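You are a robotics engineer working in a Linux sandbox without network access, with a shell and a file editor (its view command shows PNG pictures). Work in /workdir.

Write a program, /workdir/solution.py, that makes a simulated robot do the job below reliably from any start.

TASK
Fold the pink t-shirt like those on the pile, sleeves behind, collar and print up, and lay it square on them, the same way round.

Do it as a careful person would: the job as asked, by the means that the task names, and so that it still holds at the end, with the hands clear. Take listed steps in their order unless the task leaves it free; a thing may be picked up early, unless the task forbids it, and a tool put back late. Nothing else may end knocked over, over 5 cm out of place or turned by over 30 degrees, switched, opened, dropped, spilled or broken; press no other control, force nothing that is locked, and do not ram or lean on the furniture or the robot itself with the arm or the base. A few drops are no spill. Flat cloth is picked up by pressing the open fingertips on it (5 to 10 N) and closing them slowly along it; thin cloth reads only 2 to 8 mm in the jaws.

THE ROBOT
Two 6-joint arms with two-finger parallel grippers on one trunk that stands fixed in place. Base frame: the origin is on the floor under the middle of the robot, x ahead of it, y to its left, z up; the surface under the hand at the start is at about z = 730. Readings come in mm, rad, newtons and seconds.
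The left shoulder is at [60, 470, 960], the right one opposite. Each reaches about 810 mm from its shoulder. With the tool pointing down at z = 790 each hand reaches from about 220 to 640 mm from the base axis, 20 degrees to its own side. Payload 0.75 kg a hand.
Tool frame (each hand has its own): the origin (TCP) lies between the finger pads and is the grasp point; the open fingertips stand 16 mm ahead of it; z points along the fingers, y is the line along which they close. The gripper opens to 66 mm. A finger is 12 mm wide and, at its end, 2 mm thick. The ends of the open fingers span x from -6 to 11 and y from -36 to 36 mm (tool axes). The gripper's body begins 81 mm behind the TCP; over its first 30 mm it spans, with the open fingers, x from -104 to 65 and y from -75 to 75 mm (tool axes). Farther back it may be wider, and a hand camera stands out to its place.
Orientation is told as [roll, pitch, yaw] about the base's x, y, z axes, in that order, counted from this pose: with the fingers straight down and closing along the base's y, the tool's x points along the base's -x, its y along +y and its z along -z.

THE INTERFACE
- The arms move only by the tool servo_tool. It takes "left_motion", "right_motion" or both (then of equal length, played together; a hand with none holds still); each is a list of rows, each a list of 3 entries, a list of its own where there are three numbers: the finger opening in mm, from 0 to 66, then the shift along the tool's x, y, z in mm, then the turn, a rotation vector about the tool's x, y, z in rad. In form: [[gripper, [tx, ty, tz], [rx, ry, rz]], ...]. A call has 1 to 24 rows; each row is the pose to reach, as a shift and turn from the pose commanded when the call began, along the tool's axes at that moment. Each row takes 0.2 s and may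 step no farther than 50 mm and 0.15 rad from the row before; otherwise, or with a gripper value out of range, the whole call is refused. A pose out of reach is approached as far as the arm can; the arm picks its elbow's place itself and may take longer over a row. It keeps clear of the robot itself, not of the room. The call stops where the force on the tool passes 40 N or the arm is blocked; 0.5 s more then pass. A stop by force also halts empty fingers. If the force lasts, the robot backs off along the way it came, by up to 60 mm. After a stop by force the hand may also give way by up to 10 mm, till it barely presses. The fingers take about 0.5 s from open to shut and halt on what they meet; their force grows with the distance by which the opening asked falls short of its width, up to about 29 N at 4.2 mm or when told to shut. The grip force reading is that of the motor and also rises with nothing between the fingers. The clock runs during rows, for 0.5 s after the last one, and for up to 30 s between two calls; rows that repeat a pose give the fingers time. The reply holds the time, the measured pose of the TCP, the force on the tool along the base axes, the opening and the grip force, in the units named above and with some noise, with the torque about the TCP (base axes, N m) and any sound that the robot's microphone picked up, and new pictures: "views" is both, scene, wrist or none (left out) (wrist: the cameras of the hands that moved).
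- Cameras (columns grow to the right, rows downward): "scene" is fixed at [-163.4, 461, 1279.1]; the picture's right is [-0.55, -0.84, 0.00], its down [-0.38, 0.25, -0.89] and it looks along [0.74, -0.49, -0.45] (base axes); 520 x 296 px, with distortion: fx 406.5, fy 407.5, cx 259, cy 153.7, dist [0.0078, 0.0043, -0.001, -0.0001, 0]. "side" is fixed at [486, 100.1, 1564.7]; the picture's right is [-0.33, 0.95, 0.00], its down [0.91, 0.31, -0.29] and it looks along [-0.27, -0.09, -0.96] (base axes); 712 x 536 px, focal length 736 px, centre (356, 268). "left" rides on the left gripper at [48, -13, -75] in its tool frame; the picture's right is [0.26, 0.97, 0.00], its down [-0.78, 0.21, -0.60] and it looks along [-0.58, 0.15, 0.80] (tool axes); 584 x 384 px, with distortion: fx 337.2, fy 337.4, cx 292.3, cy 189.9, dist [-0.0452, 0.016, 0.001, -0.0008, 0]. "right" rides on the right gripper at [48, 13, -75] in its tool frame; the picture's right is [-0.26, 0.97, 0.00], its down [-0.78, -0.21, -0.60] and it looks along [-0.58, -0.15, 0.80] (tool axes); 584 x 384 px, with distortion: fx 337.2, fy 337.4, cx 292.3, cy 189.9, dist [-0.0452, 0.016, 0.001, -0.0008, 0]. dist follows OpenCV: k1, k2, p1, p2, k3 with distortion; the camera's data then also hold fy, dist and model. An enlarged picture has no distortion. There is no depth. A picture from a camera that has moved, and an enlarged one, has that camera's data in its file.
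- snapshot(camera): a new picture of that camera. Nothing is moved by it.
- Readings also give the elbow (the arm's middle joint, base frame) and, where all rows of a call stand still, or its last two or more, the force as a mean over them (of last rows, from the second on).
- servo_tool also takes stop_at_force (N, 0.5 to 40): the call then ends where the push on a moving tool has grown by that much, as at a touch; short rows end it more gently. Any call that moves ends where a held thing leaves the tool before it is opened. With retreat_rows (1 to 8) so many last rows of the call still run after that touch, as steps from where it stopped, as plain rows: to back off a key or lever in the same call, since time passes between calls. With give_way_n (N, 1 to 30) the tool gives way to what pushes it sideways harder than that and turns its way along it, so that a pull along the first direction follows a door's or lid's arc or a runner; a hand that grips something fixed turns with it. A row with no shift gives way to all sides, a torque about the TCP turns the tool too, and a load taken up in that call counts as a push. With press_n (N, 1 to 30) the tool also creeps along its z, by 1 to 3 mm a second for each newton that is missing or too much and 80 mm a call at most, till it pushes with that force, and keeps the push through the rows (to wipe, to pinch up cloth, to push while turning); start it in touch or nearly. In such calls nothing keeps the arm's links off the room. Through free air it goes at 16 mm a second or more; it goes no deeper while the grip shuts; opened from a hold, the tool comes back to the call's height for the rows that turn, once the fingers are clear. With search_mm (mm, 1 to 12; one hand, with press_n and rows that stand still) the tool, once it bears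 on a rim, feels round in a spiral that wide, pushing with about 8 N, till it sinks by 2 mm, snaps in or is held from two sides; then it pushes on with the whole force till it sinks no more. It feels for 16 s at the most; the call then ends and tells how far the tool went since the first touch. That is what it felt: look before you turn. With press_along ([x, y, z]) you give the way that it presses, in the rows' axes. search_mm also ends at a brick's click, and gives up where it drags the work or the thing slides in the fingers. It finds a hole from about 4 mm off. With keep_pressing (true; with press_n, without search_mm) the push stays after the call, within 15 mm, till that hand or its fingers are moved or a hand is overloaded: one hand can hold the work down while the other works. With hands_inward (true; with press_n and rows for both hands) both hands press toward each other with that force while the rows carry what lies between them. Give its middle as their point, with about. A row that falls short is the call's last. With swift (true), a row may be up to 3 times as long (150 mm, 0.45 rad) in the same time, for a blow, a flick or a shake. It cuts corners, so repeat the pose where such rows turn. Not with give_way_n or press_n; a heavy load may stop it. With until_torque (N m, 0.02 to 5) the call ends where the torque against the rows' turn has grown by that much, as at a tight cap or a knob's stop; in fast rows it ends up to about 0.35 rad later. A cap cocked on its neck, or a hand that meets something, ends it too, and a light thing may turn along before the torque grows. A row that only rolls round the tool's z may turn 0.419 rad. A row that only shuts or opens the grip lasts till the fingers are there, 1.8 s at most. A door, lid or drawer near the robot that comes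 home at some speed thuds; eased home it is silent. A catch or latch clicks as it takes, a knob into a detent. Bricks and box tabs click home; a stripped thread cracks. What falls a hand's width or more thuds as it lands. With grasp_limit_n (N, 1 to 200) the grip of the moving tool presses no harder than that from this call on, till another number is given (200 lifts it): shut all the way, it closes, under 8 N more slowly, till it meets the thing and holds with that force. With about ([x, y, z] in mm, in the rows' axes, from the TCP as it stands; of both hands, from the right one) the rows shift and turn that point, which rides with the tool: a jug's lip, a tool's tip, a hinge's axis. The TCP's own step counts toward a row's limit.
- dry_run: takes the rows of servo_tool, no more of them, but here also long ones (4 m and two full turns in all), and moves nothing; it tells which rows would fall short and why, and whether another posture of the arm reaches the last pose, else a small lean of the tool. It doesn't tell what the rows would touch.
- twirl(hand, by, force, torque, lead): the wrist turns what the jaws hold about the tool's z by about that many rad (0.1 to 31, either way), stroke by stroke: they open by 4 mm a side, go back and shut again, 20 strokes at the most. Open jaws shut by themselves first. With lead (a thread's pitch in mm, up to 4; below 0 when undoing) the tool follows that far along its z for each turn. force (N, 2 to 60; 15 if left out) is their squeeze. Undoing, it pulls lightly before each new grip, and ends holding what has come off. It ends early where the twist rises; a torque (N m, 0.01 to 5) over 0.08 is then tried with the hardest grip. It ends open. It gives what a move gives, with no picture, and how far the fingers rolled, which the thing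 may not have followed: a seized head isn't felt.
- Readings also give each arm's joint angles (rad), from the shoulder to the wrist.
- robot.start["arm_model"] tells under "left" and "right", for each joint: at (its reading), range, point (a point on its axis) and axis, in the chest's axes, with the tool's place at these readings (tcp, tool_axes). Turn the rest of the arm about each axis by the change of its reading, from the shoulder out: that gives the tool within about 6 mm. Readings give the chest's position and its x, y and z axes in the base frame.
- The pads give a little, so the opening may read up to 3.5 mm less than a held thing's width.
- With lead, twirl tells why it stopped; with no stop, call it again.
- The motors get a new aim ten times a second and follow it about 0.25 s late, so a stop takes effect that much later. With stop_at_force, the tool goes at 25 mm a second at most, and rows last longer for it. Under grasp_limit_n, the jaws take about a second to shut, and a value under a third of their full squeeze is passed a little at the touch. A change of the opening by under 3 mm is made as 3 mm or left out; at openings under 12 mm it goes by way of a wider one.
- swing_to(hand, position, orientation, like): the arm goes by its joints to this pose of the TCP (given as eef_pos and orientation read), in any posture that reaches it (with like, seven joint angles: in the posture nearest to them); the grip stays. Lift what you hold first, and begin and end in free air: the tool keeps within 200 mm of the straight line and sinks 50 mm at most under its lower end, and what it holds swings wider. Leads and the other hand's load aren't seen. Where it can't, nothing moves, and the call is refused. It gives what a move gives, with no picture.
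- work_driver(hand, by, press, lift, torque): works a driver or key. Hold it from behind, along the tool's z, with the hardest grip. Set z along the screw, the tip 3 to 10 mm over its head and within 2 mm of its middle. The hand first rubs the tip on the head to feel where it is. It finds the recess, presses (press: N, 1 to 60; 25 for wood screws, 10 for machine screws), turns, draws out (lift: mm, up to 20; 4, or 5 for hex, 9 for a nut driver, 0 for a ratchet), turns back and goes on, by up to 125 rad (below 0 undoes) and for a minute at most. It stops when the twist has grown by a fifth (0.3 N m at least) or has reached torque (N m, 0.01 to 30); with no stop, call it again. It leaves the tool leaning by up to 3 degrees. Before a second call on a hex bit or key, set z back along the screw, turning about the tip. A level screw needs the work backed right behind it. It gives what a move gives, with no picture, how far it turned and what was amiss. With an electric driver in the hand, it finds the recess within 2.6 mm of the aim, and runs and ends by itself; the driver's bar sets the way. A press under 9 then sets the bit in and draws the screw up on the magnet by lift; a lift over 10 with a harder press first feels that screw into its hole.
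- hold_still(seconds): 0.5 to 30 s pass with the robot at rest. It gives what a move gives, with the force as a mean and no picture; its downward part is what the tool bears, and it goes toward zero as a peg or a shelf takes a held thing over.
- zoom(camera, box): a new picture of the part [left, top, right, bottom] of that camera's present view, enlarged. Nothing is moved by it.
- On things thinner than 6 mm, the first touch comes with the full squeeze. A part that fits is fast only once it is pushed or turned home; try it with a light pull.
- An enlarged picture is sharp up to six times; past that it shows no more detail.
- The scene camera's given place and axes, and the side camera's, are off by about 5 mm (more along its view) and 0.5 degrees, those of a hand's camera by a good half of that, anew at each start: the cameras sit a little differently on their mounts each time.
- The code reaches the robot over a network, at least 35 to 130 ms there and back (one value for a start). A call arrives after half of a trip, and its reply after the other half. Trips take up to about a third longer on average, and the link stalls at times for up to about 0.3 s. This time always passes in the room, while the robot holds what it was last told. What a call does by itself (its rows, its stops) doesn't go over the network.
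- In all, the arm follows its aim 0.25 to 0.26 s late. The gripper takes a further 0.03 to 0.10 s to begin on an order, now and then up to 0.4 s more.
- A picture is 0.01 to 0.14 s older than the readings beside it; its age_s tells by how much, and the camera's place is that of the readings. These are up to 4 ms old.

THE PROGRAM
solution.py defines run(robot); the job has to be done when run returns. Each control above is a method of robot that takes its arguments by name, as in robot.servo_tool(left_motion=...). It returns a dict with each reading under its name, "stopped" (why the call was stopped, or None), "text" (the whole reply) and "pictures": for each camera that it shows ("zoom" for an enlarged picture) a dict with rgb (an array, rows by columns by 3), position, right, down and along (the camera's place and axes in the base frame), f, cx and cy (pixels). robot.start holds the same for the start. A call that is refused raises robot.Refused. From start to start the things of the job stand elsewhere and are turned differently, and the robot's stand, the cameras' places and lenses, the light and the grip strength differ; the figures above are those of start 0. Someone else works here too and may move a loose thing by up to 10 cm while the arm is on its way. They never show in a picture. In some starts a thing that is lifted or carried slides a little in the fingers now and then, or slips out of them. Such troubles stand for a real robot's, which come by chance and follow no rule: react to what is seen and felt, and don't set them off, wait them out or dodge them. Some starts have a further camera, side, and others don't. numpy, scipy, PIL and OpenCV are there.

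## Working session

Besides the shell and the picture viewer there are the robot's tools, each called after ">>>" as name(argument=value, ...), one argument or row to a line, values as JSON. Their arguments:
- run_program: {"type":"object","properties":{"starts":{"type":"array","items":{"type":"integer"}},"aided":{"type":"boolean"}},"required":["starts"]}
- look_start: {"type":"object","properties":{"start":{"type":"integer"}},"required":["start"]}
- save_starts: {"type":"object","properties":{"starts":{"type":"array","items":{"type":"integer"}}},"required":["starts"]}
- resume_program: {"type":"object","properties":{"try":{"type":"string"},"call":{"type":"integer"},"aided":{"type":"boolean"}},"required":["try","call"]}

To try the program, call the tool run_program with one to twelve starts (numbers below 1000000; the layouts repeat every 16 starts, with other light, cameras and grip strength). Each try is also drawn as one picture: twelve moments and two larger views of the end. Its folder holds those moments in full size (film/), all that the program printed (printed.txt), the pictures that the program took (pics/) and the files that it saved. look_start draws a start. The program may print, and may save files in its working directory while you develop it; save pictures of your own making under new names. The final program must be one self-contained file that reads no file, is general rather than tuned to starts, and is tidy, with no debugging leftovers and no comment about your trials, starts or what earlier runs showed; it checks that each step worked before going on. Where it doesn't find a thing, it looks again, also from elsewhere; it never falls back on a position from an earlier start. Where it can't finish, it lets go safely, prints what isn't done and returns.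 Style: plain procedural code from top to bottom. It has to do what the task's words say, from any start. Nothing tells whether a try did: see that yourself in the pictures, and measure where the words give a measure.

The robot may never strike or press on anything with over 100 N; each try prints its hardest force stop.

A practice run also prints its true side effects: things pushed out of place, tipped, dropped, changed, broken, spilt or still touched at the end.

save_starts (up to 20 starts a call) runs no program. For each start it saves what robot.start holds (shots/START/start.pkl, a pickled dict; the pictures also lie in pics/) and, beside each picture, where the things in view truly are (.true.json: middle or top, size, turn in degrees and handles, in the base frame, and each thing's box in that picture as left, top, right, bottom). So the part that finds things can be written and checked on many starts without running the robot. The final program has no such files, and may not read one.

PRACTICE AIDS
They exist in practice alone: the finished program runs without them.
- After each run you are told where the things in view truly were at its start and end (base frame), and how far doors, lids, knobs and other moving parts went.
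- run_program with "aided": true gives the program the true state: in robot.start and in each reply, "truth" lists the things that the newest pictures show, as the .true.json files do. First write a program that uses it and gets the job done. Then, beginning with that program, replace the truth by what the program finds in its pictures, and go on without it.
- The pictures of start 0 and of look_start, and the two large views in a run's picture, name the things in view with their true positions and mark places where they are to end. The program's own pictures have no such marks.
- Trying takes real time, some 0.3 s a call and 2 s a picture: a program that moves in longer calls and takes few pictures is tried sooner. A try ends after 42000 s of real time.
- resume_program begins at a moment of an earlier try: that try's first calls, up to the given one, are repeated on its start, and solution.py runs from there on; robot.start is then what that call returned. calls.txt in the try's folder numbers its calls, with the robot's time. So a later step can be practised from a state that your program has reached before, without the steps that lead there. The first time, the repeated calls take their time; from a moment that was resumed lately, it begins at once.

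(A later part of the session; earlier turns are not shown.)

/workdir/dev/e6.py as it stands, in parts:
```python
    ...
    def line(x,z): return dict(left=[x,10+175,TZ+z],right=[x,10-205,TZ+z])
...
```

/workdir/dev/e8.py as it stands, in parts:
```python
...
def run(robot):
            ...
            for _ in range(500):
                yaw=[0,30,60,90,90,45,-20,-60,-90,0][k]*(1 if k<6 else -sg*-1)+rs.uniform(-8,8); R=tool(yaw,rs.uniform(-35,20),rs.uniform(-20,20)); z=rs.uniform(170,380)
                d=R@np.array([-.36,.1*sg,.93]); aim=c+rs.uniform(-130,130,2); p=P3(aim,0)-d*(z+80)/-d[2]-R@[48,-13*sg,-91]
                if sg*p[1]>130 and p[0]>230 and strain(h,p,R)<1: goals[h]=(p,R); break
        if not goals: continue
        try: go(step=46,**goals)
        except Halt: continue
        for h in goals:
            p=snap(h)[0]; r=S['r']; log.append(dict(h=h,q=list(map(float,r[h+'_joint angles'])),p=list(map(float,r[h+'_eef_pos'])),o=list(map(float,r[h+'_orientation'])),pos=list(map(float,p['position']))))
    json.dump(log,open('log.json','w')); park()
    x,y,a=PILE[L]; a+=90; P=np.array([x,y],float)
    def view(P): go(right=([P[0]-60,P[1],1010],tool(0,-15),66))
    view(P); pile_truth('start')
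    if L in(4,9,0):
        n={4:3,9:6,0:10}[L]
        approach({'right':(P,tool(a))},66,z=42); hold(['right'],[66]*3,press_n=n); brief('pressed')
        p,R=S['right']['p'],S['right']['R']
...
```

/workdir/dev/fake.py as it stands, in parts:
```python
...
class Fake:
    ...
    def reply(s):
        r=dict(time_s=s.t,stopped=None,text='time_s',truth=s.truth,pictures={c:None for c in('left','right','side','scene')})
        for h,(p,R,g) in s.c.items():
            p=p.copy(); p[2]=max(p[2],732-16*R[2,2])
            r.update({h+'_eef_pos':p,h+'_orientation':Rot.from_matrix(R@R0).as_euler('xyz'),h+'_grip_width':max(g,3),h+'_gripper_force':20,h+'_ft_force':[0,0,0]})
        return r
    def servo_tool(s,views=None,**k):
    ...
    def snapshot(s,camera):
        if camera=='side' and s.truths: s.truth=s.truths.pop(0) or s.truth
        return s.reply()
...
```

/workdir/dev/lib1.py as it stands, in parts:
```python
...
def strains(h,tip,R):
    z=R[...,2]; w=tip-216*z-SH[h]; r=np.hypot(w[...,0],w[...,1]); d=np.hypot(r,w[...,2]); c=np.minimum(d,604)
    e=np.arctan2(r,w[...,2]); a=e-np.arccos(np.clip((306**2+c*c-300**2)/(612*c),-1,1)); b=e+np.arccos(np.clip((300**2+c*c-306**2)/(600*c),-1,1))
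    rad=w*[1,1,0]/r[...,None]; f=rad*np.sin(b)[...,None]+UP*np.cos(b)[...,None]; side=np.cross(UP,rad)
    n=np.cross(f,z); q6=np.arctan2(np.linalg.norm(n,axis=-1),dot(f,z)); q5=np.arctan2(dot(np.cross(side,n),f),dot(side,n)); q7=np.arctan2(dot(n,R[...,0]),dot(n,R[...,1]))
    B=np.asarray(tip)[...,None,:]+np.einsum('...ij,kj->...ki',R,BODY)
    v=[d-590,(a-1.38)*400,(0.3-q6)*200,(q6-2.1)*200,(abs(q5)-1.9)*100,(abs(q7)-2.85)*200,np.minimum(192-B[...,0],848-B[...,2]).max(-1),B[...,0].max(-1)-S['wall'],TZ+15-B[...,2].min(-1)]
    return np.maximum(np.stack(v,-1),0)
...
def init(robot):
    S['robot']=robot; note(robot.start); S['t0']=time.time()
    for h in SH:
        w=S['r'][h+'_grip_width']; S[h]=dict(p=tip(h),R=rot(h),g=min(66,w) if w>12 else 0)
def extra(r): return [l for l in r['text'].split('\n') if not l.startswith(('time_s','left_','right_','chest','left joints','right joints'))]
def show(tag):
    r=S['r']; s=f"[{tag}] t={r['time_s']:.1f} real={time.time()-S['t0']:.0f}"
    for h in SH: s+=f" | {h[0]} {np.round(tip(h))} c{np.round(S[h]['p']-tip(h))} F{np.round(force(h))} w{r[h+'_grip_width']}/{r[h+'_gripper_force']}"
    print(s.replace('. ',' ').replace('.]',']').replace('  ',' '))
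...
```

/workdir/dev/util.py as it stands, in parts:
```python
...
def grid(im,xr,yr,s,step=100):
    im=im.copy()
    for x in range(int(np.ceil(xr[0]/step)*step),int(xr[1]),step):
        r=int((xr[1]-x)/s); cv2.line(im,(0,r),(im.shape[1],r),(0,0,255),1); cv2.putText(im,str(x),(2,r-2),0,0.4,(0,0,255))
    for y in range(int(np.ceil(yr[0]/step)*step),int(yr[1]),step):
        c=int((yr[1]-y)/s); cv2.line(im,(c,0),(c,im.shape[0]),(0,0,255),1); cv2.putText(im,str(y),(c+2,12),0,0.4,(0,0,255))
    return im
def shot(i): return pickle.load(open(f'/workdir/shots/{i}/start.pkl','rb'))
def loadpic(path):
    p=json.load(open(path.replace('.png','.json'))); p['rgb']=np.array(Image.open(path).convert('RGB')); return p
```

View /workdir/dev/a.png

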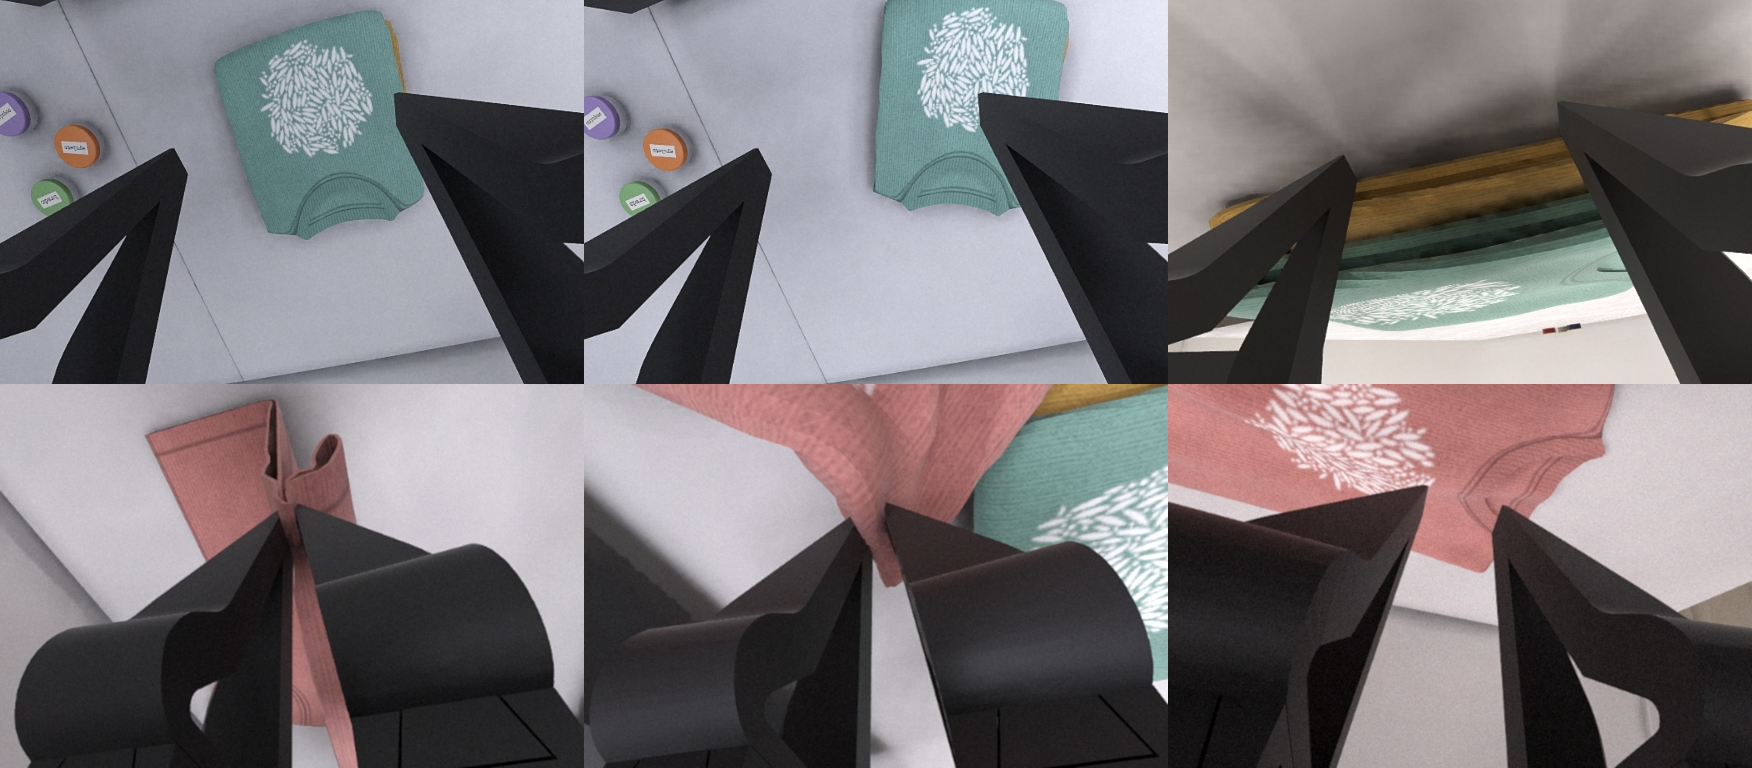

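```bash
cd /workdir; grep -rh "TEXT" runs/*/printed.txt | cut -c1-260 | sed -E 's/[0-9.]+/N/g' | sort | uniq -c | sort -rn | head -12; grep -rh -i -E "stop|left the" runs/*/calls.txt | cut -c1-220 | sed -E 's/[0-9.]+/N/g' | sort | uniq -c | sort -rn | head -8; tail -4 runs/011_start4/calls.txt | cut -c1-300; cd dev; python -c "
from util import *
import glob
print(set(tuple(np.round(shot(d.split('/')[-1])['chest position'])) for d in glob.glob('../shots/*')), [d.split('/')[-1] for d in glob.glob('../shots/*') if 'side' not in shot(d.split('/')[-1])['pictures']])
print(shot(0)['pictures']['side'].keys(),shot(0)['pictures']['left'].keys())
for i in range(16): s=shot(i); print(i,s['left_eef_pos'],s['right_eef_pos'],end='; ')"
```

```text
      7    TEXT ['right hand out of reach, approached as far as the arm can: row N (row N: joint N at its end (N is at the shoulder); short by N mm and N rad)']
      3    TEXT ['stopped in row N (right hand): the held thing left the tool; the commanded pose is now the measured one']
      3    TEXT ['left hand out of reach, approached as far as the arm can: row N (row N: joint N at its end (N is at the shoulder); short by N mm and N rad)']
      2    TEXT ['stopped in row N (left hand): the held thing left the tool; the commanded pose is now the measured one']
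41 39.3 s snapshot
42 40.6 s servo_tool
43 42.5 s servo_tool
44 42.6 s snapshot
{(np.float64(-0.0), np.float64(0.0), np.float64(960.0))} []
dict_keys(['position', 'right', 'down', 'along', 'f', 'cx', 'cy', 'age_s', 'rgb']) dict_keys(['position', 'right', 'down', 'along', 'f', 'cx', 'cy', 'fy', 'dist', 'model', 'age_s', 'rgb'])
0 [375.3, 300.7, 1058.4] [285.7, -36.9, 1049.6]; 1 [387.6, 326.8, 1047.9] [285.0, -40.6, 1049.3]; 2 [337.9, 102.5, 972.1] [356.5, -216.3, 958.2]; 3 [322.8, 145.0, 1047.1] [330.2, -123.4, 1000.9]; 4 [312.1, 167.9, 1063.0] [280.9, -64.3, 1046.7]; 5 [338.1, 102.3, 977.2] [436.8, -358.1, 1013.0]; 6 [446.3, 313.5, 983.7] [283.7, -51.2, 1063.1]; 7 [472.3, 362.8, 980.1] [351.1, -21.9, 1026.2]; 8 [346.2, 70.4, 1030.4] [421.4, -256.4, 980.6]; 9 [406.9, 281.7, 1058.4] [282.4, -55.4, 1043.0]; 10 [444.0, 314.6, 970.0] [284.7, -43.0, 1062.4]; 11 [343.0, 80.7, 974.9] [365.6, -200.5, 962.8]; 12 [377.0, 177.5, 973.6] [343.2, -77.6, 979.2]; 13 [344.3, 78.6, 1000.4] [381.8, -301.1, 1023.3]; 14 [386.6, 157.4, 971.7] [374.3, -182.8, 971.4]; 15 [373.8, 186.7, 1003.6] [313.9, -162.7, 1035.4]; 
```

```bash
cd /workdir/dev; cat > core.py <<'EOF'
"""Fold the pink t-shirt like those on the pile and lay it square on them.

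The shirt is turned across the table, both sides are folded under, and the
strip is lifted by its middle and laid on the pile, the hem half underneath.
That takes both hands, so the pile is drawn within their reach and then put back.

Lengths are in mm and headings in degrees. A place on a shirt is (u, v): u runs
from the hem to the collar and v to the left of the middle line.
"""
from collections import namedtuple
from types import SimpleNamespace

import cv2
import numpy as np
from scipy import ndimage, optimize
from scipy.spatial.transform import Rotation

HANDS = {"left": 1, "right": -1}
UP = np.array([0.0, 0.0, 1.0])
DOWNWARD = np.diag([-1.0, 1.0, -1.0])
TABLE = 730.0
PILE_HEIGHT = 42.0
OPEN = 66.0

# Corners of the gripper, from the fingertips in tool axes.
GRIPPER = np.array([(x, y, z) for x in (-28, 28) for y in (-75, 75) for z in (-97, -130)]
                   + [(x, y, z) for x, z in ((66, -92), (-104, -97), (-104, -135)) for y in (-22, 22)]
                   + [(x, y, -55) for x in (-18, 22) for y in (-35, 35)], float)
LEANS = np.radians([(x, y, 0) for x in range(-70, 71, 5) for y in range(-70, 71, 5)])

# Likely errors of a camera (place, turn) and of its arm (place, joint angles).
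CAMERA_ERRORS = np.r_[[3.0] * 3, [0.006] * 3]
ARM_ERRORS = np.r_[[5.0] * 3, np.radians([1, 1, 1, 3, 2.5, 3])]

# Left half of the shirt's outline, and the middle and radius of its print.
OUTLINE = np.array([(0, -50), (0, 166.5), (262, 167), (249, 204), (340, 258), (347, 252), (380, 200),
                    (409, 141), (438, 68), (449, 55), (437, 28), (434, 0), (434, -50)], np.float32)
OUTLINE_DISTANCE = np.array([[-cv2.pointPolygonTest(np.vstack([OUTLINE[1:-1], OUTLINE[-2:0:-1] * np.float32([1, -1])]), (u, v), True)
                              for v in range(0, 400, 2)] for u in range(-150, 600, 2)])
PRINT_U, PRINT_RADIUS = 290, 54
MIDDLE = 225
PACKET_MIDDLE = 337

CELL = 5
GRID = np.stack(np.meshgrid(np.arange(0, 850, CELL), np.arange(-850, 650, CELL), indexing="ij"), -1)

HALF_WIDTH = 87
SHOULDER_EXTRA = 0
SIDE_LIFT, SIDE_REACH = 135, 125
FOLD_U, FOLD_V = 200, 60
ROLL_IN = 0
STRIP_PLACE = np.array([420.0, 80.0])
PILE_PLACE = np.array([355.0, -155.0])

# A shirt lies with (MIDDLE, 0) at (x, y); it shows from v = -right to left, and from u = start on.
Shirt = namedtuple("Shirt", "x y heading left right start height")
FLAT = Shirt(450, 0, 0, 300, 300, -50, 2)
FOLDED = Shirt(330, -400, 0, 89, 89, MIDDLE, PILE_HEIGHT - 8)

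state = SimpleNamespace()


class Trouble(Exception):
    """A step didn't work."""


# ---------------------------------------------------------------- geometry

def direction(heading):
    angle = np.radians(heading)
    return np.stack([np.cos(angle), np.sin(angle)], -1)


def heading_of(vector):
    return np.degrees(np.arctan2(vector[1], vector[0]))


def wrapped(degrees):
    return (degrees + 180) % 360 - 180


def above(xy, height):
    xy = np.asarray(xy, float)
    return np.concatenate([xy, np.full(xy.shape[:-1] + (1,), TABLE + height)], -1)


def turned(vector):
    return Rotation.from_rotvec(vector).as_matrix()


def turn_between(a, b):
    return Rotation.from_matrix(a.T @ b).as_rotvec()


def blend(a, b, share):
    return a @ turned(turn_between(a, b) * share)


def tool_axes(yaw, tilt=0):
    """Fingers closing across yaw, their tips level and tilted toward it."""
    angles = np.stack(np.broadcast_arrays(yaw, -np.asarray(tilt)), -1)
    return Rotation.from_euler("ZY", angles, degrees=True).as_matrix() @ DOWNWARD


def leaned(tool, heading, degrees):
    return turned(np.r_[direction(heading - 90), 0] * np.radians(degrees)) @ tool


def spot(shirt, u, v=0):
    u, v = np.asarray(u, float)[..., None], np.asarray(v, float)[..., None]
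    return (shirt.x, shirt.y) + (u - MIDDLE) * direction(shirt.heading) + v * direction(shirt.heading + 90)


def on_shirt(shirt, points):
    offset = points - np.array([shirt.x, shirt.y])
    return offset @ direction(shirt.heading) + MIDDLE, offset @ direction(shirt.heading + 90)


def outside(shirt, points):
    """How far the points lie outside the shirt's outline; negative within it."""
    u, v = on_shirt(shirt, points)
    whole = ndimage.map_coordinates(OUTLINE_DISTANCE, [(u + 150) / 2, abs(v) / 2], order=1, mode="nearest")
    return np.max([whole, v - shirt.left, -v - shirt.right, shirt.start - u], 0)


def curve(corners, step):
    """Evenly spaced points along a line with rounded corners, eased at its ends."""
    points = np.array(corners, float)
    for _ in range(2):
        cuts = np.stack([0.75 * points[:-1] + 0.25 * points[1:], 0.25 * points[:-1] + 0.75 * points[1:]], 1)
        points = np.vstack([points[0], *cuts, points[-1]])
    length = np.r_[0, np.cumsum(np.linalg.norm(np.diff(points, axis=0), axis=1))]
    stops = eased(length[-1] / step) * length[-1]
    return np.stack([np.interp(stops, length, column) for column in points.T], 1)


def eased(steps):
    sizes = np.r_[0.5, np.ones(max(int(np.ceil(steps)) - 1, 0)), 0.5]
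    return np.cumsum(sizes) / sizes.sum()


# ---------------------------------------------------------------- the arms

def arm(hand, tip, tool):
    """Joint axes, points on them and joint angles for fingertip poses."""
    shoulder = np.array([60, 470 * HANDS[hand], 960.0])
    wrist = tip - 216 * tool[..., 2] - shoulder
    radius, span = np.hypot(wrist[..., 0], wrist[..., 1]), np.linalg.norm(wrist, axis=-1)
    bent = np.minimum(span, 604)
    slope = np.arctan2(radius, wrist[..., 2])
    upper = slope - np.arccos(np.clip((306 ** 2 + bent ** 2 - 300 ** 2) / (612 * bent), -1, 1))
    lower = slope + np.arccos(np.clip((300 ** 2 + bent ** 2 - 306 ** 2) / (600 * bent), -1, 1))
    outward = wrist * [1, 1, 0] / radius[..., None]
    elbow = 306 * (outward * np.sin(upper)[..., None] + UP * np.cos(upper)[..., None])
    forearm = outward * np.sin(lower)[..., None] + UP * np.cos(lower)[..., None]
    across = np.cross(UP, outward)
    hinge = np.cross(forearm, tool[..., 2])
    sine = np.linalg.norm(hinge, axis=-1)
    axes = (UP, across, across, forearm, hinge / (sine[..., None] + 1e-9), tool[..., 2])
    points = (0 * wrist, 0 * wrist, elbow, wrist, wrist, wrist)
    return SimpleNamespace(
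        axes=np.stack(np.broadcast_arrays(*axes), -2), points=np.stack(points, -2) + shoulder, span=span, upper=upper,
        twist=np.arctan2((np.cross(across, hinge) * forearm).sum(-1), (across * hinge).sum(-1)),
        bend=np.arctan2(sine, (forearm * tool[..., 2]).sum(-1)),
        roll=np.arctan2((hinge * tool[..., 0]).sum(-1), (hinge * tool[..., 1]).sum(-1)))


def strain(hand, tip, tool):
    """By about how many mm poses pass the arm's limits or near the trunk, wall or table."""
    joints = arm(hand, tip, tool)
    body = np.asarray(tip)[..., None, :] + np.einsum("...ij,kj->...ki", tool, GRIPPER)
    excess = np.broadcast_arrays(
        joints.span - 585, (joints.upper - 1.38) * 400, (0.3 - joints.bend) * 200, (joints.bend - 2.05) * 200,
        (abs(joints.twist) - 1.9) * 100, (abs(joints.roll) - 2.85) * 200,
        np.minimum(195 - body[..., 0], 850 - body[..., 2]).max(-1),
        body[..., 0].max(-1) - state.wall, TABLE + 15 - body[..., 2].min(-1), 0)
    return np.max(excess, 0)


def reading(hand):
    """The fingertips' place and the tool's axes as the motors tell them."""
    tool = Rotation.from_euler("xyz", state.reply[hand + "_orientation"]).as_matrix() @ DOWNWARD
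    return np.array(state.reply[hand + "_eef_pos"]) + 16 * tool[:, 2], tool


def misreading(joints, tip, errors):
    """The shift and turn from a pose as read to the true one."""
    shift = errors[6:9] + errors[9:] @ np.cross(joints.axes, tip - joints.points)
    return shift, turned(errors[9:] @ joints.axes)


def pose(hand):
    tip, tool = reading(hand)
    shift, turn = misreading(arm(hand, tip, tool), tip, state.errors[hand])
    return tip + shift, turn @ tool


def as_read(hand, tip, tool):
    read_tip, read_tool = tip, tool
    for _ in range(2):
        shift, turn = misreading(arm(hand, read_tip, read_tool), read_tip, state.errors[hand])
        read_tip, read_tool = tip - shift, turn.T @ tool
    return read_tip, read_tool


def play(paths, **options):
    """Take the hands along their lists of (fingertip place, tool axes, opening)."""
    ahead = [{hand: (*as_read(hand, tip, tool), gap) for hand, (tip, tool, gap) in zip(paths, stop)}
             for stop in zip(*paths.values())]
    hitches = 0
    while ahead:
        begin = last = {hand: reading(hand) for hand in paths}
        rows, passed = [], []
        for index, stop in enumerate(ahead):
            moves = {hand: (stop[hand][0] - last[hand][0], turn_between(last[hand][1], stop[hand][1])) for hand in paths}
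            parts = 1 + int(max(max(np.linalg.norm(shift) / 47, np.linalg.norm(turn) / 0.148) for shift, turn in moves.values()))
            for share in np.arange(1, parts + 1) / parts:
                rows.append({hand: (last[hand][0] + shift * share, last[hand][1] @ turned(turn * share), stop[hand][2])
                             for hand, (shift, turn) in moves.items()})
                passed.append(index + (share == 1))
            last = stop
        rows = rows[:int(np.ceil(len(rows) / np.ceil(len(rows) / 24)))]
        motions = {}
        for hand, (tip0, tool0) in begin.items():
            motions[hand + "_motion"] = [
                [float(gap), (tool0.T @ (tip - tip0 - 16 * (tool - tool0)[:, 2])).tolist(), turn_between(tool0, tool).tolist()]
                for tip, tool, gap in (row[hand] for row in rows)]
            state.gap[hand] = rows[-1][hand][2]
        state.reply = state.robot.servo_tool(views="none", **motions, **options)
        reached = passed[len(rows) - 1]
        stopped = state.reply["stopped"]
        if stopped or "out of reach" in state.reply["text"]:
            hitches += 1
            if hitches > 4 or (stopped and "left the tool" not in state.reply["text"]):
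                raise Trouble("an arm was stopped on its way")
            misses = [sum(np.linalg.norm(row[hand][0] - reading(hand)[0]) + abs(row[hand][2] - state.reply[hand + "_grip_width"])
                          + 100 * np.linalg.norm(turn_between(row[hand][1], reading(hand)[1])) for hand in paths) for row in rows]
            reached = max(passed[int(np.argmin(misses))], 1)
        ahead = ahead[reached:]


def within_reach(hand, tips, tools):
    """The tools along a path, leaned smoothly and no more than reach and room demand."""
    size = (LEANS ** 2).sum(1)
    change = 12 * ((LEANS[:, None] - LEANS) ** 2).sum(-1)
    cost, came_from, leans = np.where(size == 0, 0, 1e9), [], turned(LEANS)
    for tip, tool in zip(tips, tools):
        total = cost + change
        came_from.append(total.argmin(1))
        cost = total.min(1) + size + strain(hand, tip, leans @ tool) ** 2 / 4
    chosen = [cost.argmin()]
    for earlier in came_from[:0:-1]:
        chosen.append(earlier[chosen[-1]])
    lean = LEANS[chosen[::-1]]
    lean[1:-1] = (lean[:-2] + 2 * lean[1:-1] + lean[2:]) / 4
    return turned(lean) @ np.array(tools)


def follow(tips, tools=None, gap=None):
    """Take the fingertips along these points while the tools turn to the given axes."""
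    paths = {}
    for hand, points in tips.items():
        now = pose(hand)[1]
        wanted = [blend(now, tools[hand], share) if tools else now for share in np.arange(1, len(points) + 1) / len(points)]
        paths[hand] = [(tip, tool, state.gap[hand] if gap is None else gap)
                       for tip, tool in zip(points, within_reach(hand, points, wanted))]
    play(paths)


def move(goals, gap=None, step=42):
    """Take each hand straight to its (fingertip place, tool axes)."""
    now = {hand: pose(hand) for hand in goals}
    shares = eased(max(max(np.linalg.norm(tip - now[hand][0]) / step, np.linalg.norm(turn_between(now[hand][1], tool)) / 0.13)
                       for hand, (tip, tool) in goals.items()))
    follow({hand: now[hand][0] + np.outer(shares, tip - now[hand][0]) for hand, (tip, _) in goals.items()},
           {hand: tool for hand, (_, tool) in goals.items()}, gap)


def shift_by(shifts, gap=None, step=25):
    move({hand: (pose(hand)[0] + shift, pose(hand)[1]) for hand, shift in shifts.items()}, gap, step)


def set_fingers(hands, gaps, **options):
    play({hand: [(*pose(hand), gap) for gap in gaps] for hand in hands}, **options)


def level_tool(hand, xy, yaw, tilt=0):
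    """Axes near these with which both fingertips can press on the table at xy."""
    turns, tilts = (grid.ravel() for grid in np.meshgrid(np.arange(-30, 31, 3), np.arange(-45, 46, 3)))
    tools = tool_axes(yaw + turns, tilts)
    return tools[np.argmin(strain(hand, above(xy, -15), tools) ** 2 + (turns / 15) ** 2 + ((tilts - tilt) / 30) ** 2)]


def hover(grips, gap, height=0):
    move({hand: (above(xy, height + 70), tool) for hand, (xy, tool) in grips.items()}, gap)


def descend(grips, gap, height):
    for clearance in (16, 0):
        play({hand: [(above(xy, height + clearance), tool, gap)] * 2 for hand, (xy, tool) in grips.items()})


def let_go(hands, gap=24):
    set_fingers(hands, [gap] * 2)
    shift_by({hand: 30 * UP - 40 * pose(hand)[1][:, 2] for hand in hands})


# ---------------------------------------------------------------- seeing

def describe(camera, picture):
    """Sort a picture's pixels into pink, green and those that the robot hides."""
    lens = np.array([[picture["f"], 0, picture["cx"]], [0, picture.get("fy", picture["f"]), picture["cy"]], [0, 0, 1]])
    rgb = cv2.undistort(np.array(picture["rgb"], np.uint8), lens, np.array(picture.get("dist", [0] * 5), float))
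    rgb = cv2.GaussianBlur(rgb.astype(np.float32), (0, 0), 0.8) + 4
    red, yellow, light = np.log(rgb[..., 0] / rgb[..., 1]), np.log(rgb[..., 1] / rgb[..., 2]), rgb.max(2)
    white = np.percentile(light, 90)
    grey = (np.hypot(red, yellow) < 0.16) & (light > 0.7 * white)
    if grey.mean() > 0.02:
        red, yellow = red - np.median(red[grey]), yellow - np.median(yellow[grey])
    hidden = light < 0.42 * white
    colours = {"pink": (red - 1.3 * np.maximum(yellow - 0.04, 0) > 0.13) & (yellow > -0.1) & ~hidden,
               "green": (red < -0.1) & (abs(yellow - 0.04) < 0.12) & ~hidden}
    colours["either"] = colours["pink"] | colours["green"]
    view = SimpleNamespace(camera=camera, lens=lens, colours=colours, hidden=hidden, position=np.array(picture["position"], float),
                           axes=np.array([picture["right"], picture["down"], picture["along"]], float).T)
    if camera in HANDS:
        view.tip, view.tool = reading(camera)
        view.joints = arm(camera, view.tip, view.tool)
    return view


def take_views(cameras):
    views = []
    for camera in cameras:
        state.reply = state.robot.snapshot(camera=camera)
        views.append(describe(camera, state.reply["pictures"][camera]))
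    return views


def camera_place(view, errors):
    errors = errors[view.camera]
    axes = view.axes @ turned(errors[3:6])
    if view.camera not in HANDS:
        return view.position + errors[:3], axes
    shift, turn = misreading(view.joints, view.tip, errors)
    return view.tip + shift + turn @ (view.position + view.tool @ errors[:3] - view.tip), turn @ axes


def edge_rays(view, colour):
    """Rays, in the camera's axes, through the free edges of the large patches of a colour."""
    mask = cv2.morphologyEx(view.colours[colour].astype(np.uint8), cv2.MORPH_CLOSE, np.ones((3, 3), np.uint8))
    contours = [c[:, 0] for c in cv2.findContours(mask, cv2.RETR_EXTERNAL, cv2.CHAIN_APPROX_NONE)[0] if cv2.contourArea(c) > 300]
    pixels = np.vstack(contours + [np.zeros((0, 2), int)])
    solid = ndimage.binary_opening(view.hidden, np.ones((7, 7)))
    unsure = ndimage.binary_dilation(solid, np.ones((9, 9)), border_value=1)
    pixels = pixels[~unsure[pixels[:, 1], pixels[:, 0]]][::5]
    return np.c_[pixels, np.ones(len(pixels))] @ np.linalg.inv(view.lens).T


def landing(view, rays, height, errors):
    """Where rays meet the level of the cloth, and how uncertain that is."""
    position, axes = camera_place(view, errors)
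    rays = rays @ axes.T
    drop = np.maximum(-rays[:, 2], 0.05)
    depth = (position[2] - TABLE - height) / drop
    slant = np.hypot(rays[:, 0], rays[:, 1]) / drop
    return position[:2] + rays[:, :2] * depth[:, None], 1 + depth / view.lens[0, 0] * (1 + slant) / 2 + min(height, 6) * slant / 2


def evidence(views, colour, height):
    """A map of the table: above 0 where the colour is seen, below 0 where something else is."""
    total = np.zeros(GRID.shape[:2], np.float32)
    for view in views:
        position, axes = camera_place(view, state.errors)
        offset = above(GRID, height) - position
        pixel = offset @ axes @ view.lens.T
        pixel = np.where(pixel[..., 2:] > 1, pixel[..., :2] / np.maximum(pixel[..., 2:], 1), -9).astype(np.float32)
        votes = np.where(view.hidden, 0, 2.0 * view.colours[colour] - 1).astype(np.float32)
        total += cv2.remap(votes, pixel, None, cv2.INTER_LINEAR) * offset[..., 2] ** 2 / (offset ** 2).sum(-1)
    return total


def zones(shirt, points, margin):
    """Which points lie on the plain cloth, on the print, and in a band round the shirt."""
    distance = outside(shirt, points)
    from_print = np.linalg.norm(points - spot(shirt, PRINT_U), axis=-1) - PRINT_RADIUS
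    return (distance < -margin) & (from_print > margin), from_print < -margin, (distance > margin) & (distance < margin + 35)


def search(views, colour, shirt, spread):
    """The place and heading, within spread of the shirt's, at which its shape fits best."""
    seen = np.clip(evidence(views, colour, shirt.height), -1, 1)
    seen = cv2.copyMakeBorder(seen, 64, 64, 64, 64, cv2.BORDER_CONSTANT)
    points = np.stack(np.meshgrid(*[np.arange(-64, 65) * CELL] * 2, indexing="ij"), -1)
    best = (-np.inf, shirt)
    for heading in shirt.heading + np.arange(-spread, spread + 1, 3):
        cloth, _, band = zones(shirt._replace(x=0, y=0, heading=heading), points, 0)
        score = cv2.matchTemplate(seen, cloth.astype(np.float32) - band.astype(np.float32), cv2.TM_CCORR)
        x, y = GRID[np.unravel_index(score.argmax(), score.shape)]
        if score.max() > best[0]:
            best = (score.max(), shirt._replace(x=x, y=y, heading=wrapped(heading)))
    return best[1]


def refine(views, colour, shirt, free=()):
    """Fit the shirt's place, heading and the named free edges to the edges in the views."""
    points, noise = map(np.concatenate, zip(*[landing(view, edge_rays(view, colour), shirt.height, state.errors) for view in views]))
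    names = ("x", "y", "heading") + tuple(free)
    begin = values = np.array([getattr(shirt, name) for name in names], float)

    def misfit(values):
        return np.r_[outside(shirt._replace(**dict(zip(names, values))), points) / noise, (values - begin) / 30]

    for scale in (5, 2, 1):
        values = optimize.least_squares(misfit, values, loss="cauchy", f_scale=scale, max_nfev=25).x
    return shirt._replace(**dict(zip(names, values)))


def agreement(views, colour, shirt, margin=12):
    """The share of the shirt that is in view, and the share of it and round it that looks wrong."""
    seen = evidence(views, colour, shirt.height)
    cloth, _, band = zones(shirt, GRID, margin)
    wrong = (cloth & (seen < -0.2)).sum() + (band & (seen > 0.2)).sum()
    in_view = (cloth & (abs(seen) > 0.2)).sum()
    return in_view / max(cloth.sum(), 1), wrong / (in_view + 50)


def view_pose(hand, xy, yaw, height, tilt=-15):
    """A pose from which the hand's camera sees xy between the fingertips."""
    tilts, rolls = (grid.ravel() for grid in np.meshgrid(np.arange(-40, 41, 5), np.arange(-40, 41, 5)))
    tools = Rotation.from_euler("ZYX", np.c_[np.full(len(tilts), yaw), -tilts, rolls], degrees=True).as_matrix() @ DOWNWARD
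    sight = tools @ [-0.38, 0.14 * HANDS[hand], 0.91]
    tips = above(xy, 0) + sight * ((height + 90) / np.minimum(sight[:, 2], -0.3))[:, None] - tools @ [48, -13 * HANDS[hand], -91]
    best = np.argmin(strain(hand, tips, tools) ** 2 + ((tilts - tilt) / 20) ** 2 + (rolls / 20) ** 2)
    return tips[best], tools[best]


def look_at(places, height=340, turn=0, tilt=-12):
    """Move the hands to where their cameras see these places, and take pictures."""
    goals = {hand: view_pose(hand, xy, -HANDS[hand] * (90 - turn), height, tilt) for hand, xy in places.items()}
    if len(goals) == 2:
        crowding = max(260 - (goals["left"][0][1] - goals["right"][0][1]), 0)
        goals = {hand: (tip + [0, HANDS[hand] * crowding / 2, 0], tool) for hand, (tip, tool) in goals.items()}
    move(goals, OPEN)
    return take_views(places)


def calibrate(views, shirt):
    """Fit the errors of the cameras and arms, and the flat shirt's place, to its outline in all views."""
    likely = {camera: np.r_[CAMERA_ERRORS, ARM_ERRORS] if camera in HANDS else 1.5 * CAMERA_ERRORS for camera in state.errors}
    cuts = np.cumsum([3] + [len(sizes) for sizes in likely.values()])
    rays = [edge_rays(view, "pink")[::2] for view in views]

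    def unpack(values):
        place, *parts = np.split(values, cuts[:-1])
        moved = shirt._replace(x=shirt.x + 30 * place[0], y=shirt.y + 30 * place[1], heading=shirt.heading + 5 * place[2])
        return moved, {camera: part * sizes for (camera, sizes), part in zip(likely.items(), parts)}

    def misfit(values, scale):
        moved, errors = unpack(values)
        points, noise = map(np.concatenate, zip(*[landing(view, ray, shirt.height, errors) for view, ray in zip(views, rays)]))
        miss = outside(moved, points) / noise / scale
        return np.r_[np.sign(miss) * np.sqrt(np.log1p(miss ** 2)) * min(scale, 2), values]

    values = np.zeros(cuts[-1])
    for scale in (15, 5, 2, 1):
        values = optimize.least_squares(misfit, values, args=(scale,), max_nfev=12, ftol=1e-3).x
    shirt, state.errors = unpack(values)
    return shirt


def survey():
    """Find the flat shirt; looking at it from several sides also tells how the arms misread."""
    views = take_views(state.errors)
    for _ in range(3):
        shirt = search(views, "pink", FLAT, 45)
        centre = np.clip((shirt.x, shirt.y), (350, -200), (550, 250))
        views = []
        for turn, height, tilt, shift in ((100, 330, -8, 100), (45, 360, -5, 60), (-10, 340, -12, 60)):
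            views += look_at({hand: centre + (0, side * shift) for hand, side in HANDS.items()}, height, turn, tilt)
        views += take_views(["scene"])
        shirt = calibrate(views, search(views, "pink", shirt, 12))
        shares = [agreement([view], "pink", shirt, 8) for view in views if view.camera in HANDS]
        if agreement(views, "pink", shirt)[0] > 0.7 and max(wrong for _, wrong in shares) < 0.06:
            return shirt
        state.errors = {camera: 0 * errors for camera, errors in state.errors.items()}
    raise Trouble("the pink t-shirt wasn't found lying flat")


def find(colour, expected, hands=tuple(HANDS), free=(), spread=30, tolerance=0.1):
    """Look for a shirt of the expected shape, from elsewhere too if need be."""
    shirt = expected
    for turn, height in ((0, 330), (40, 380), (-20, 380)):
        centre = np.clip(spot(shirt, (max(shirt.start, 0) + 449) / 2), (300, -600), (560, 250))
        apart = 55 * (len(hands) - 1)
        views = look_at({hand: centre + (0, HANDS[hand] * apart) for hand in hands}, height, turn) + take_views(["scene"])
        shirt = refine(views, colour, search(views, colour, expected, spread), free)
        in_view, wrong = agreement(views, colour, shirt)
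        if in_view > 0.65 and wrong < tolerance:
            return shirt, views
        if in_view < 0.15:
            shirt = expected
    raise Trouble("the %s doesn't lie as expected" % ("pink t-shirt" if colour == "pink" else "pile"))


def still_there(colour, shirt, hands):
    """Whether the hands, from close by, see the shirt where it was."""
    return agreement(take_views([*hands, "scene"]), colour, shirt, 15)[1] < 0.12


def find_pile():
    """The pile's top shirt; its print lies toward the end away from the collar."""
    guess = search(take_views(["right", "scene"]), "green", FOLDED, 45)
    if agreement(take_views(["right", "scene"]), "green", guess, 25)[1] > 0.3:
        guess = FOLDED
    return find("green", guess._replace(heading=0), ["right"], spread=180)[0]


# ---------------------------------------------------------------- handling

def sliding_grips(shirt, goal):
    """Two places to press on, and tool axes, that stay within reach while the shirt slides to goal."""
    width = min(shirt.left, shirt.right, 165) - 28
    u, v, yaw, tilt = (grid.ravel() for grid in np.meshgrid(
        np.linspace(50, 380, 12), np.linspace(-width, width, 8), (-30, 0, 30), (-20, 0, 12, 24), indexing="ij"))
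    costs, tools = {}, {}
    turn = goal.heading - shirt.heading
    for hand, side in HANDS.items():
        begin = yaw - side * 70 - turn / 2
        cost = (tilt / 24) ** 2 + (yaw / 60) ** 2
        for share in np.linspace(0, 1, 5):
            between = Shirt(*(a + (b - a) * share for a, b in zip(shirt, goal)))
            cost += strain(hand, above(spot(between, u, v), -15), tool_axes(begin + turn * share, tilt)) ** 2 / 10
        best = cost.reshape(-1, 12).argmin(1) + np.arange(0, len(u), 12)
        costs[hand], tools[hand] = cost[best], tool_axes(begin[best], tilt[best])
    u, v = u[::12], v[::12]
    total = costs["left"][:, None] + costs["right"]
    total += (np.hypot(u[:, None] + u - 2 * MIDDLE, v[:, None] + v) / 60) ** 2
    total += (np.maximum(260 - np.hypot(u[:, None] - u, v[:, None] - v), 0) / 30) ** 2
    total += 10 * ((abs(v[:, None]) < 25) | (abs(v) < 25) | (v[:, None] * v > 0))
    for lying in (shirt, goal):
        places = spot(lying, u, v)
        total += (np.maximum(60 - (places[:, None, 1] - places[:, 1]), 0) / 10) ** 2
    chosen = np.unravel_index(total.argmin(), total.shape)
    return {hand: (spot(shirt, u[k], v[k]), tools[hand][k]) for hand, k in zip(HANDS, chosen)}


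def carry_along(hands, begin, end, turn, shares, **options):
    """Move the hands as one body: the point begin goes to end while they turn about it."""
    paths = {}
    for hand in hands:
        tip, tool = pose(hand)
        paths[hand] = []
        for share, turn_share in shares:
            spin = turned(UP * np.radians(turn * turn_share))
            centre = np.r_[begin + (end - begin) * share, 0]
            paths[hand].append((centre + spin @ (tip - np.r_[begin, 0]), spin @ tool, state.gap[hand]))
    play(paths, **options)


def slide_shirt(shirt, place, heading):
    """Slide and turn the shirt on the table under both hands' fingertips."""
    for _ in range(4):
        if abs(heading - shirt.heading) < 7 and np.linalg.norm(place - spot(shirt, MIDDLE)) < 30:
            return shirt
        goal = shirt._replace(x=place[0], y=place[1], heading=heading)
        grips = sliding_grips(shirt, goal)
        hover(grips, 24)
        if still_there("pink", shirt, HANDS):
            descend(grips, 24, 10 + shirt.height)
            set_fingers(HANDS, [24] * 3, press_n=5)
            shares = eased(max(abs(heading - shirt.heading) / 7, np.linalg.norm(place - spot(shirt, MIDDLE)) / 15))
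            carry_along(HANDS, spot(shirt, MIDDLE), place, heading - shirt.heading,
                        zip(1 - (1 - shares) ** 2, shares), press_n=5)
            shift_by(dict.fromkeys(HANDS, 70 * UP), step=35)
            shirt = goal
        shirt = find("pink", shirt, free=folded_edges(shirt))[0]
    raise Trouble("the pink t-shirt couldn't be turned")


def folded_edges(shirt):
    return [edge for edge in HANDS if getattr(shirt, edge) < FLAT.left]


def thickness(hand):
    """What the fingers hold, as a firm grip would read it."""
    return state.reply[hand + "_grip_width"] - 0.05 * max(25 - state.reply[hand + "_gripper_force"], 0)


def pinch(grips, gap, least, height, drift=(0, 0)):
    """Press the open fingertips on the cloth and close them, again where too few layers were caught."""
    hands = list(grips)
    for attempt in range(4):
        descend({hand: grips[hand] for hand in hands}, gap, height + 10)
        press = min(6 + 2 * attempt, 9)
        set_fingers(hands, [gap] * 4, press_n=press)
        gaps = list(np.arange(gap - 5, 7, -5)) + [5, 0, 0]
        paths = {}
        for hand in hands:
            tip, tool = pose(hand)
            paths[hand] = [(tip + np.r_[drift, 0] * (1 - opening / gap) + tool[:, 0] * 0.1 * row, tool, opening)
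                           for row, opening in enumerate(gaps)]
        play(paths, press_n=press, grasp_limit_n=25)
        play({hand: [(pose(hand)[0] + UP * rise, pose(hand)[1], 0) for rise in (10, 22, 34)] for hand in hands})
        hands = [hand for hand in hands if thickness(hand) < (least if attempt < 2 else 1.5)]
        if not hands:
            return
        play({hand: [(above(pose(hand)[0][:2] - np.multiply(drift, 1 - share), height + 4), pose(hand)[1], gap * (1 - share))
                     for share in (1, 0.6, 0.3, 0)] for hand in hands})
    raise Trouble("the cloth couldn't be pinched up")


def fold_side(shirt, edge):
    """Lift one side along its fold line, let the flap hang, and lay the shirt back on top of it."""
    side, gap = HANDS[edge], 44
    for _ in range(4):
        if getattr(shirt, edge) < HALF_WIDTH + 18:
            return shirt
        inward = -side * direction(shirt.heading + 90)
        lengthwise = {"left": 398, "right": 20}
        lines = {"left": HALF_WIDTH - 19 + SHOULDER_EXTRA, "right": HALF_WIDTH - 19}
        grips = {}
        for hand, u in lengthwise.items():
            xy = spot(shirt, u, side * (lines[hand] + gap / 2))
            grips[hand] = xy, level_tool(hand, xy, shirt.heading - 90 - 90 * HANDS[hand])
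        hover(grips, gap)
        if still_there("pink", shirt, HANDS):
            pinch(grips, gap, 2.5, 2, inward * gap / 2)
            ends = {hand: spot(shirt, u + 3 * HANDS[hand], side * lines[hand]) for hand, u in lengthwise.items()}
            reach, lift = SIDE_REACH, SIDE_LIFT
            for corners in ([(0, 15), (8, 40), (0.35 * reach, 0.78 * lift), (0.8 * reach, lift), (reach, lift)],
                            [(reach, lift), (reach - 15, lift - 45), (0.45 * reach, 46), (12, 17), (-6, 12)]):
                follow({hand: np.array([above(ends[hand] + inward * d, z) for d, z in curve(corners, 28)]) for hand in HANDS},
                       {hand: tool for hand, (_, tool) in grips.items()})
            let_go(HANDS)
            shirt = shirt._replace(**{edge: HALF_WIDTH}, height=8)
        shirt = find("pink", shirt, free=folded_edges(shirt))[0]
    raise Trouble("a side of the pink t-shirt didn't fold under")


def pile_offset(pile, place, heading):
    return np.linalg.norm(place - spot(pile, PACKET_MIDDLE)), abs(wrapped(heading - pile.heading))


def placed(pile, place, heading):
    x, y = place - (PACKET_MIDDLE - MIDDLE) * direction(heading)
    return pile._replace(x=x, y=y, heading=heading)


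def draw_pile(pile):
    """Slide the pile under the right hand's fingertips to where both hands reach over it."""
    for _ in range(4):
        distance, turn = pile_offset(pile, PILE_PLACE, 0)
        if distance < 25 and turn < 14:
            break
        centre = spot(pile, PACKET_MIDDLE)
        grips = {"right": (centre, level_tool("right", centre, pile.heading + 60))}
        hover(grips, OPEN, PILE_HEIGHT)
        if still_there("green", pile, grips):
            descend(grips, OPEN, PILE_HEIGHT + 10)
            set_fingers(grips, [OPEN] * 3, press_n=9)
            shares = eased(distance / 18)
            end = PILE_PLACE + (PILE_PLACE - centre) * 8 / max(distance, 8)
            carry_along(grips, centre, end, -pile.heading, zip(shares, shares), press_n=9)
            shift_by({"right": 70 * UP}, step=35)
            pile = placed(pile, PILE_PLACE, 0)
        pile = find("green", pile, ["right"], spread=45)[0]
    if pile_offset(pile, PILE_PLACE, 0)[0] > 45:
        raise Trouble("the pile couldn't be drawn within reach")
    return pile


def lay_on_pile(shirt, pile):
    """Lift the strip by its middle and lay it on the pile, from the collar end to the fold."""
    gap = 50
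    middle = (shirt.left - shirt.right) / 2
    grips = {}
    for hand, side in HANDS.items():
        xy = spot(shirt, FOLD_U, middle + side * FOLD_V)
        grips[hand] = xy, level_tool(hand, xy, shirt.heading - side * 90, 25)
    hover(grips, gap)
    pinch(grips, gap, 4.5, 10)

    def carry(corners, step, lean):
        points = curve([(*xy, z, heading) for xy, z, heading in corners], step)
        heading = points[-1, 3]
        follow({hand: np.array([above(p[:2] + side * (FOLD_V + 2) * direction(p[3] + 90), p[2]) for p in points])
                for hand, side in HANDS.items()},
               {hand: leaned(tool_axes(heading - side * 90, 25 + ROLL_IN), heading, lean) for hand, side in HANDS.items()})

    def over_pile(along, height):
        return spot(pile, PACKET_MIDDLE + along), PILE_HEIGHT + height, pile.heading

    begin = spot(shirt, FOLD_U, middle)
    carry([(begin, 20, shirt.heading), (begin, PILE_HEIGHT + 260, shirt.heading), (begin, PILE_HEIGHT + 285, shirt.heading), over_pile(135, 285)], 30, 15)
    carry([over_pile(135, 285), over_pile(-75, 50), over_pile(-100, 18)], 24, 30)
    let_go(HANDS)


def push_pile(pile, colour, place, heading):
    """One push with the right hand's two fingertips on a side of the pile, toward this place and heading."""
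    centre = spot(pile, PACKET_MIDDLE)
    way, turn = place - centre, wrapped(heading - pile.heading)
    normals = pile.heading + np.array([-90, 0, 90])
    normal = normals[np.argmax(direction(normals + turn / 2) @ way * [1.5, 1, 1.5])]
    depth, breadth = (114, 89) if normal == pile.heading else (92, 112)
    slant = np.clip(wrapped(heading_of(way) - normal - turn / 2), -24, 24)
    last = direction(normal + turn)
    length = max(way @ last / (direction(normal + turn / 2 + slant) @ last), 0)
    turn = np.clip(turn, -0.18 * length, 0.18 * length)
    end = centre + length * direction(normal + turn / 2 + slant)
    aside = np.clip(depth * np.tan(np.radians(slant)), 45 - breadth, breadth - 45)
    contact = centre - depth * direction(normal) - aside * direction(normal + 90)
    begin = contact - 28 * direction(normal)
    options = [tool_axes(normal + flip, tilt * (-1 if flip else 1)) for tilt in (28, 22, 16, 10) for flip in (0, 180)]
    tool = min(options, key=lambda axes: max(strain("right", above(begin, 8), axes), 3)
               + strain("right", above(contact + end - centre, 8), turned(UP * np.radians(turn)) @ axes))
    grips = {"right": (begin, tool)}
    hover(grips, OPEN, 20)
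    if not still_there(colour, pile, grips):
        return pile
    descend(grips, OPEN, 11)
    play({"right": [(above(begin + (contact - begin) * share, 11), tool, OPEN) for share in (0.5, 1)]})
    shares = eased(length / 18)
    carry_along(grips, centre, end, turn, zip(shares, shares))
    back = np.r_[direction(normal + turn) * -30, 0]
    follow({"right": pose("right")[0] + np.array([back / 2, back, back + 40 * UP, back + 80 * UP])})
    return placed(pile, end, pile.heading + turn)


def put_pile_back(pile, colour, home):
    place = spot(home, PACKET_MIDDLE)
    for _ in range(4):
        distance, turn = pile_offset(pile, place, home.heading)
        if distance < 22 and turn < 15:
            return
        pile = find(colour, push_pile(pile, colour, place, home.heading), ["right"], tolerance=0.2)[0]
    raise Trouble("the pile isn't back in its place")


def work_place(shirt, pile):
    """Where the flat shirt can turn clear of the wall and the pile."""
    corners = spot(pile, np.linspace(MIDDLE, 449, 9), 105)
    room = np.sqrt(np.maximum(295 ** 2 - (corners[:, 0] - 400) ** 2, 0))
    return np.array([400, np.clip(max((corners[:, 1] + room).max(), min(shirt.y + 90, 40)), -40, 140)])


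def park(hand):
    move({hand: (np.array([330, 400 * HANDS[hand], 1020.0]), tool_axes(-HANDS[hand] * 60))})


def run(robot):
    state.robot, state.reply, state.wall = robot, robot.start, 680
    state.gap = dict.fromkeys(HANDS, OPEN)
    state.errors = {"left": np.zeros(15), "right": np.zeros(15), "scene": np.zeros(6)}
    shirt = survey()
    state.wall = spot(shirt, 449)[0] + 35
    home = find_pile()
    shirt = slide_shirt(shirt, work_place(shirt, home), 90)
    shirt = fold_side(shirt, "left")
    shirt = fold_side(shirt, "right")
    shirt = slide_shirt(shirt, STRIP_PLACE, 0)
    home = find("green", home, ["right"])[0]
    pile = draw_pile(home)
    lay_on_pile(shirt, pile)
    packet = find("pink", pile._replace(height=PILE_HEIGHT + 10), free=("left", "right", "start"), tolerance=0.3)[0]
    park("left")
    put_pile_back(pile._replace(height=PILE_HEIGHT + 5), "either", home)
EOF
cat > off.py <<'EOF'
# offline: calibration on run 011 pictures
import core,glob,json,time,numpy as np
from core import *
from util import loadpic,shot
np.set_printoptions(precision=1,suppress=True,linewidth=200)
state.wall=700
for d in sorted(glob.glob('../runs/011_*')):
    st=int(d.split('start')[1]); tr=[t for t in json.load(open(f'../shots/{st}/pics/000_side.true.json'))['things'] if 'pink' in t['name']][0]
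    a,b=np.array(tr['own_corners'][0][:2]),np.array(tr['own_corners'][1][:2]); hd=heading_of(a-b)-90; c=(a+b)/2+225*direction(hd)
    log=json.load(open(d+'/log.json')); fs=[f for f in sorted(glob.glob(d+'/pics/*.png')) if not f.split('/')[-1].startswith('000')]
    state.errors={"left": np.zeros(15), "right": np.zeros(15), "scene": np.zeros(6)}; state.reply=shot(st)
    v0=[describe(k,state.reply['pictures'][k]) for k in state.errors]; t=time.time(); s0=search(v0,'pink',FLAT,45); t1=time.time()-t
    V=[]
    for l,f in zip(log,fs):
        state.reply={l['h']+'_eef_pos':l['p'],l['h']+'_orientation':l['o']}; V.append(describe(l['h'],loadpic(f)))
    use=[v for v in V if v.camera=='left'][0:9:3]+[v for v in V if v.camera=='right'][0:7:3]+v0[2:]
    t=time.time(); s=calibrate(use,search(use,'pink',s0,12)); t=time.time()-t
    print(st,'coarse',np.r_[s0[:2]-c,s0[2]-hd],'fit',np.r_[s[:2]-c,s[2]-hd],'t%.1f %.1f'%(t1,t),np.degrees(state.errors['left'][9:]),np.degrees(state.errors['right'][9:]))
    print('   wrong',np.array([agreement([v],'pink',s,8)[1]*100 for v in use]),' others',np.array([np.linalg.norm(np.array(refine([v],'pink',s)[:2])-s[:2]) for v in V if not any(v is u for u in use)]))
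EOF
python off.py
```

```text
0 coarse [ 10.8 -21.4  -0. ] fit [2.1 1.  0.4] t0.1 0.4 [-1.4  0.3 -0.5  3.9 -0.6 -2. ] [-0.  -0.2  0.1  1.6 -2.3 -0.2]
   wrong [0. 0. 0. 0. 0. 0. 0.]  others [1.7 0.7 2.8 2.6 1.5 0.5 3.1 1.  5.1 2.4 0.3]
12 coarse [-4.5  6.2  0.5] fit [-1.  -1.   0.3] t0.1 0.4 [ 0.4  0.1 -0.3 -2.1  0.3  3.4] [-1.2 -0.3 -0.2  4.8 -2.1  1.3]
   wrong [0. 0. 0. 0. 0. 0. 0.]  others [  1.1 189.2   0.2   0.6   0.5   1.    0.9   2.3   0.7   1.7   1.5]
4 coarse [-1.5  6.8 -0.2] fit [-1.3  4.5  0.3] t0.1 0.4 [ 0.5  0.1 -0.  -1.  -1.1 -2.3] [ 0.2  0.2 -0.   0.  -0.5  2.3]
   wrong [0.  0.  0.  0.  0.  0.9 0. ]  others [1.2 1.3 0.5 0.7 0.4 1.4 0.7 1.9 1.7 2.4 1.  2.4]
6 coarse [-3.7  9.7  0.2] fit [-4.6  1.3 -0. ] t0.1 0.4 [-0.7 -0.2 -0.   1.2 -0.7  3.4] [ 1.5 -0.1  0.3 -3.8  1.2  1.3]
   wrong [0. 0. 0. 0. 0. 0. 0.]  others [0.9 1.1 0.1 2.7 1.3 2.  0.7 2.2 0.8 1.2 2.8 0.5]
7 coarse [ 8.2  7.3 -2.1] fit [-2.7 -0.3  0.3] t0.1 0.4 [-0.  -0.2 -0.3 -0.8  2.6  5.4] [ 1.4 -0.5  0.  -4.4  0.4  1.8]
   wrong [0. 0. 0. 0. 0. 0. 0.]  others [1.5 1.4 5.3 4.7 2.5 0.5 5.  0.3 1.3 1.4 3. ]
9 coarse [ 1.1  2.8 -1.8] fit [-2.9 -1.4 -0.6] t0.1 0.4 [-0.   0.3 -0.4 -1.2  0.3  0.3] [ 0.7  0.4 -0.2 -3.9  2.8  0.6]
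   wrong [0.  0.  0.  0.  0.  0.  0.6]  others [  1.8 162.4   2.1   0.7   1.7   0.4   1.3   1.7   0.2   2.5   3.6]
```

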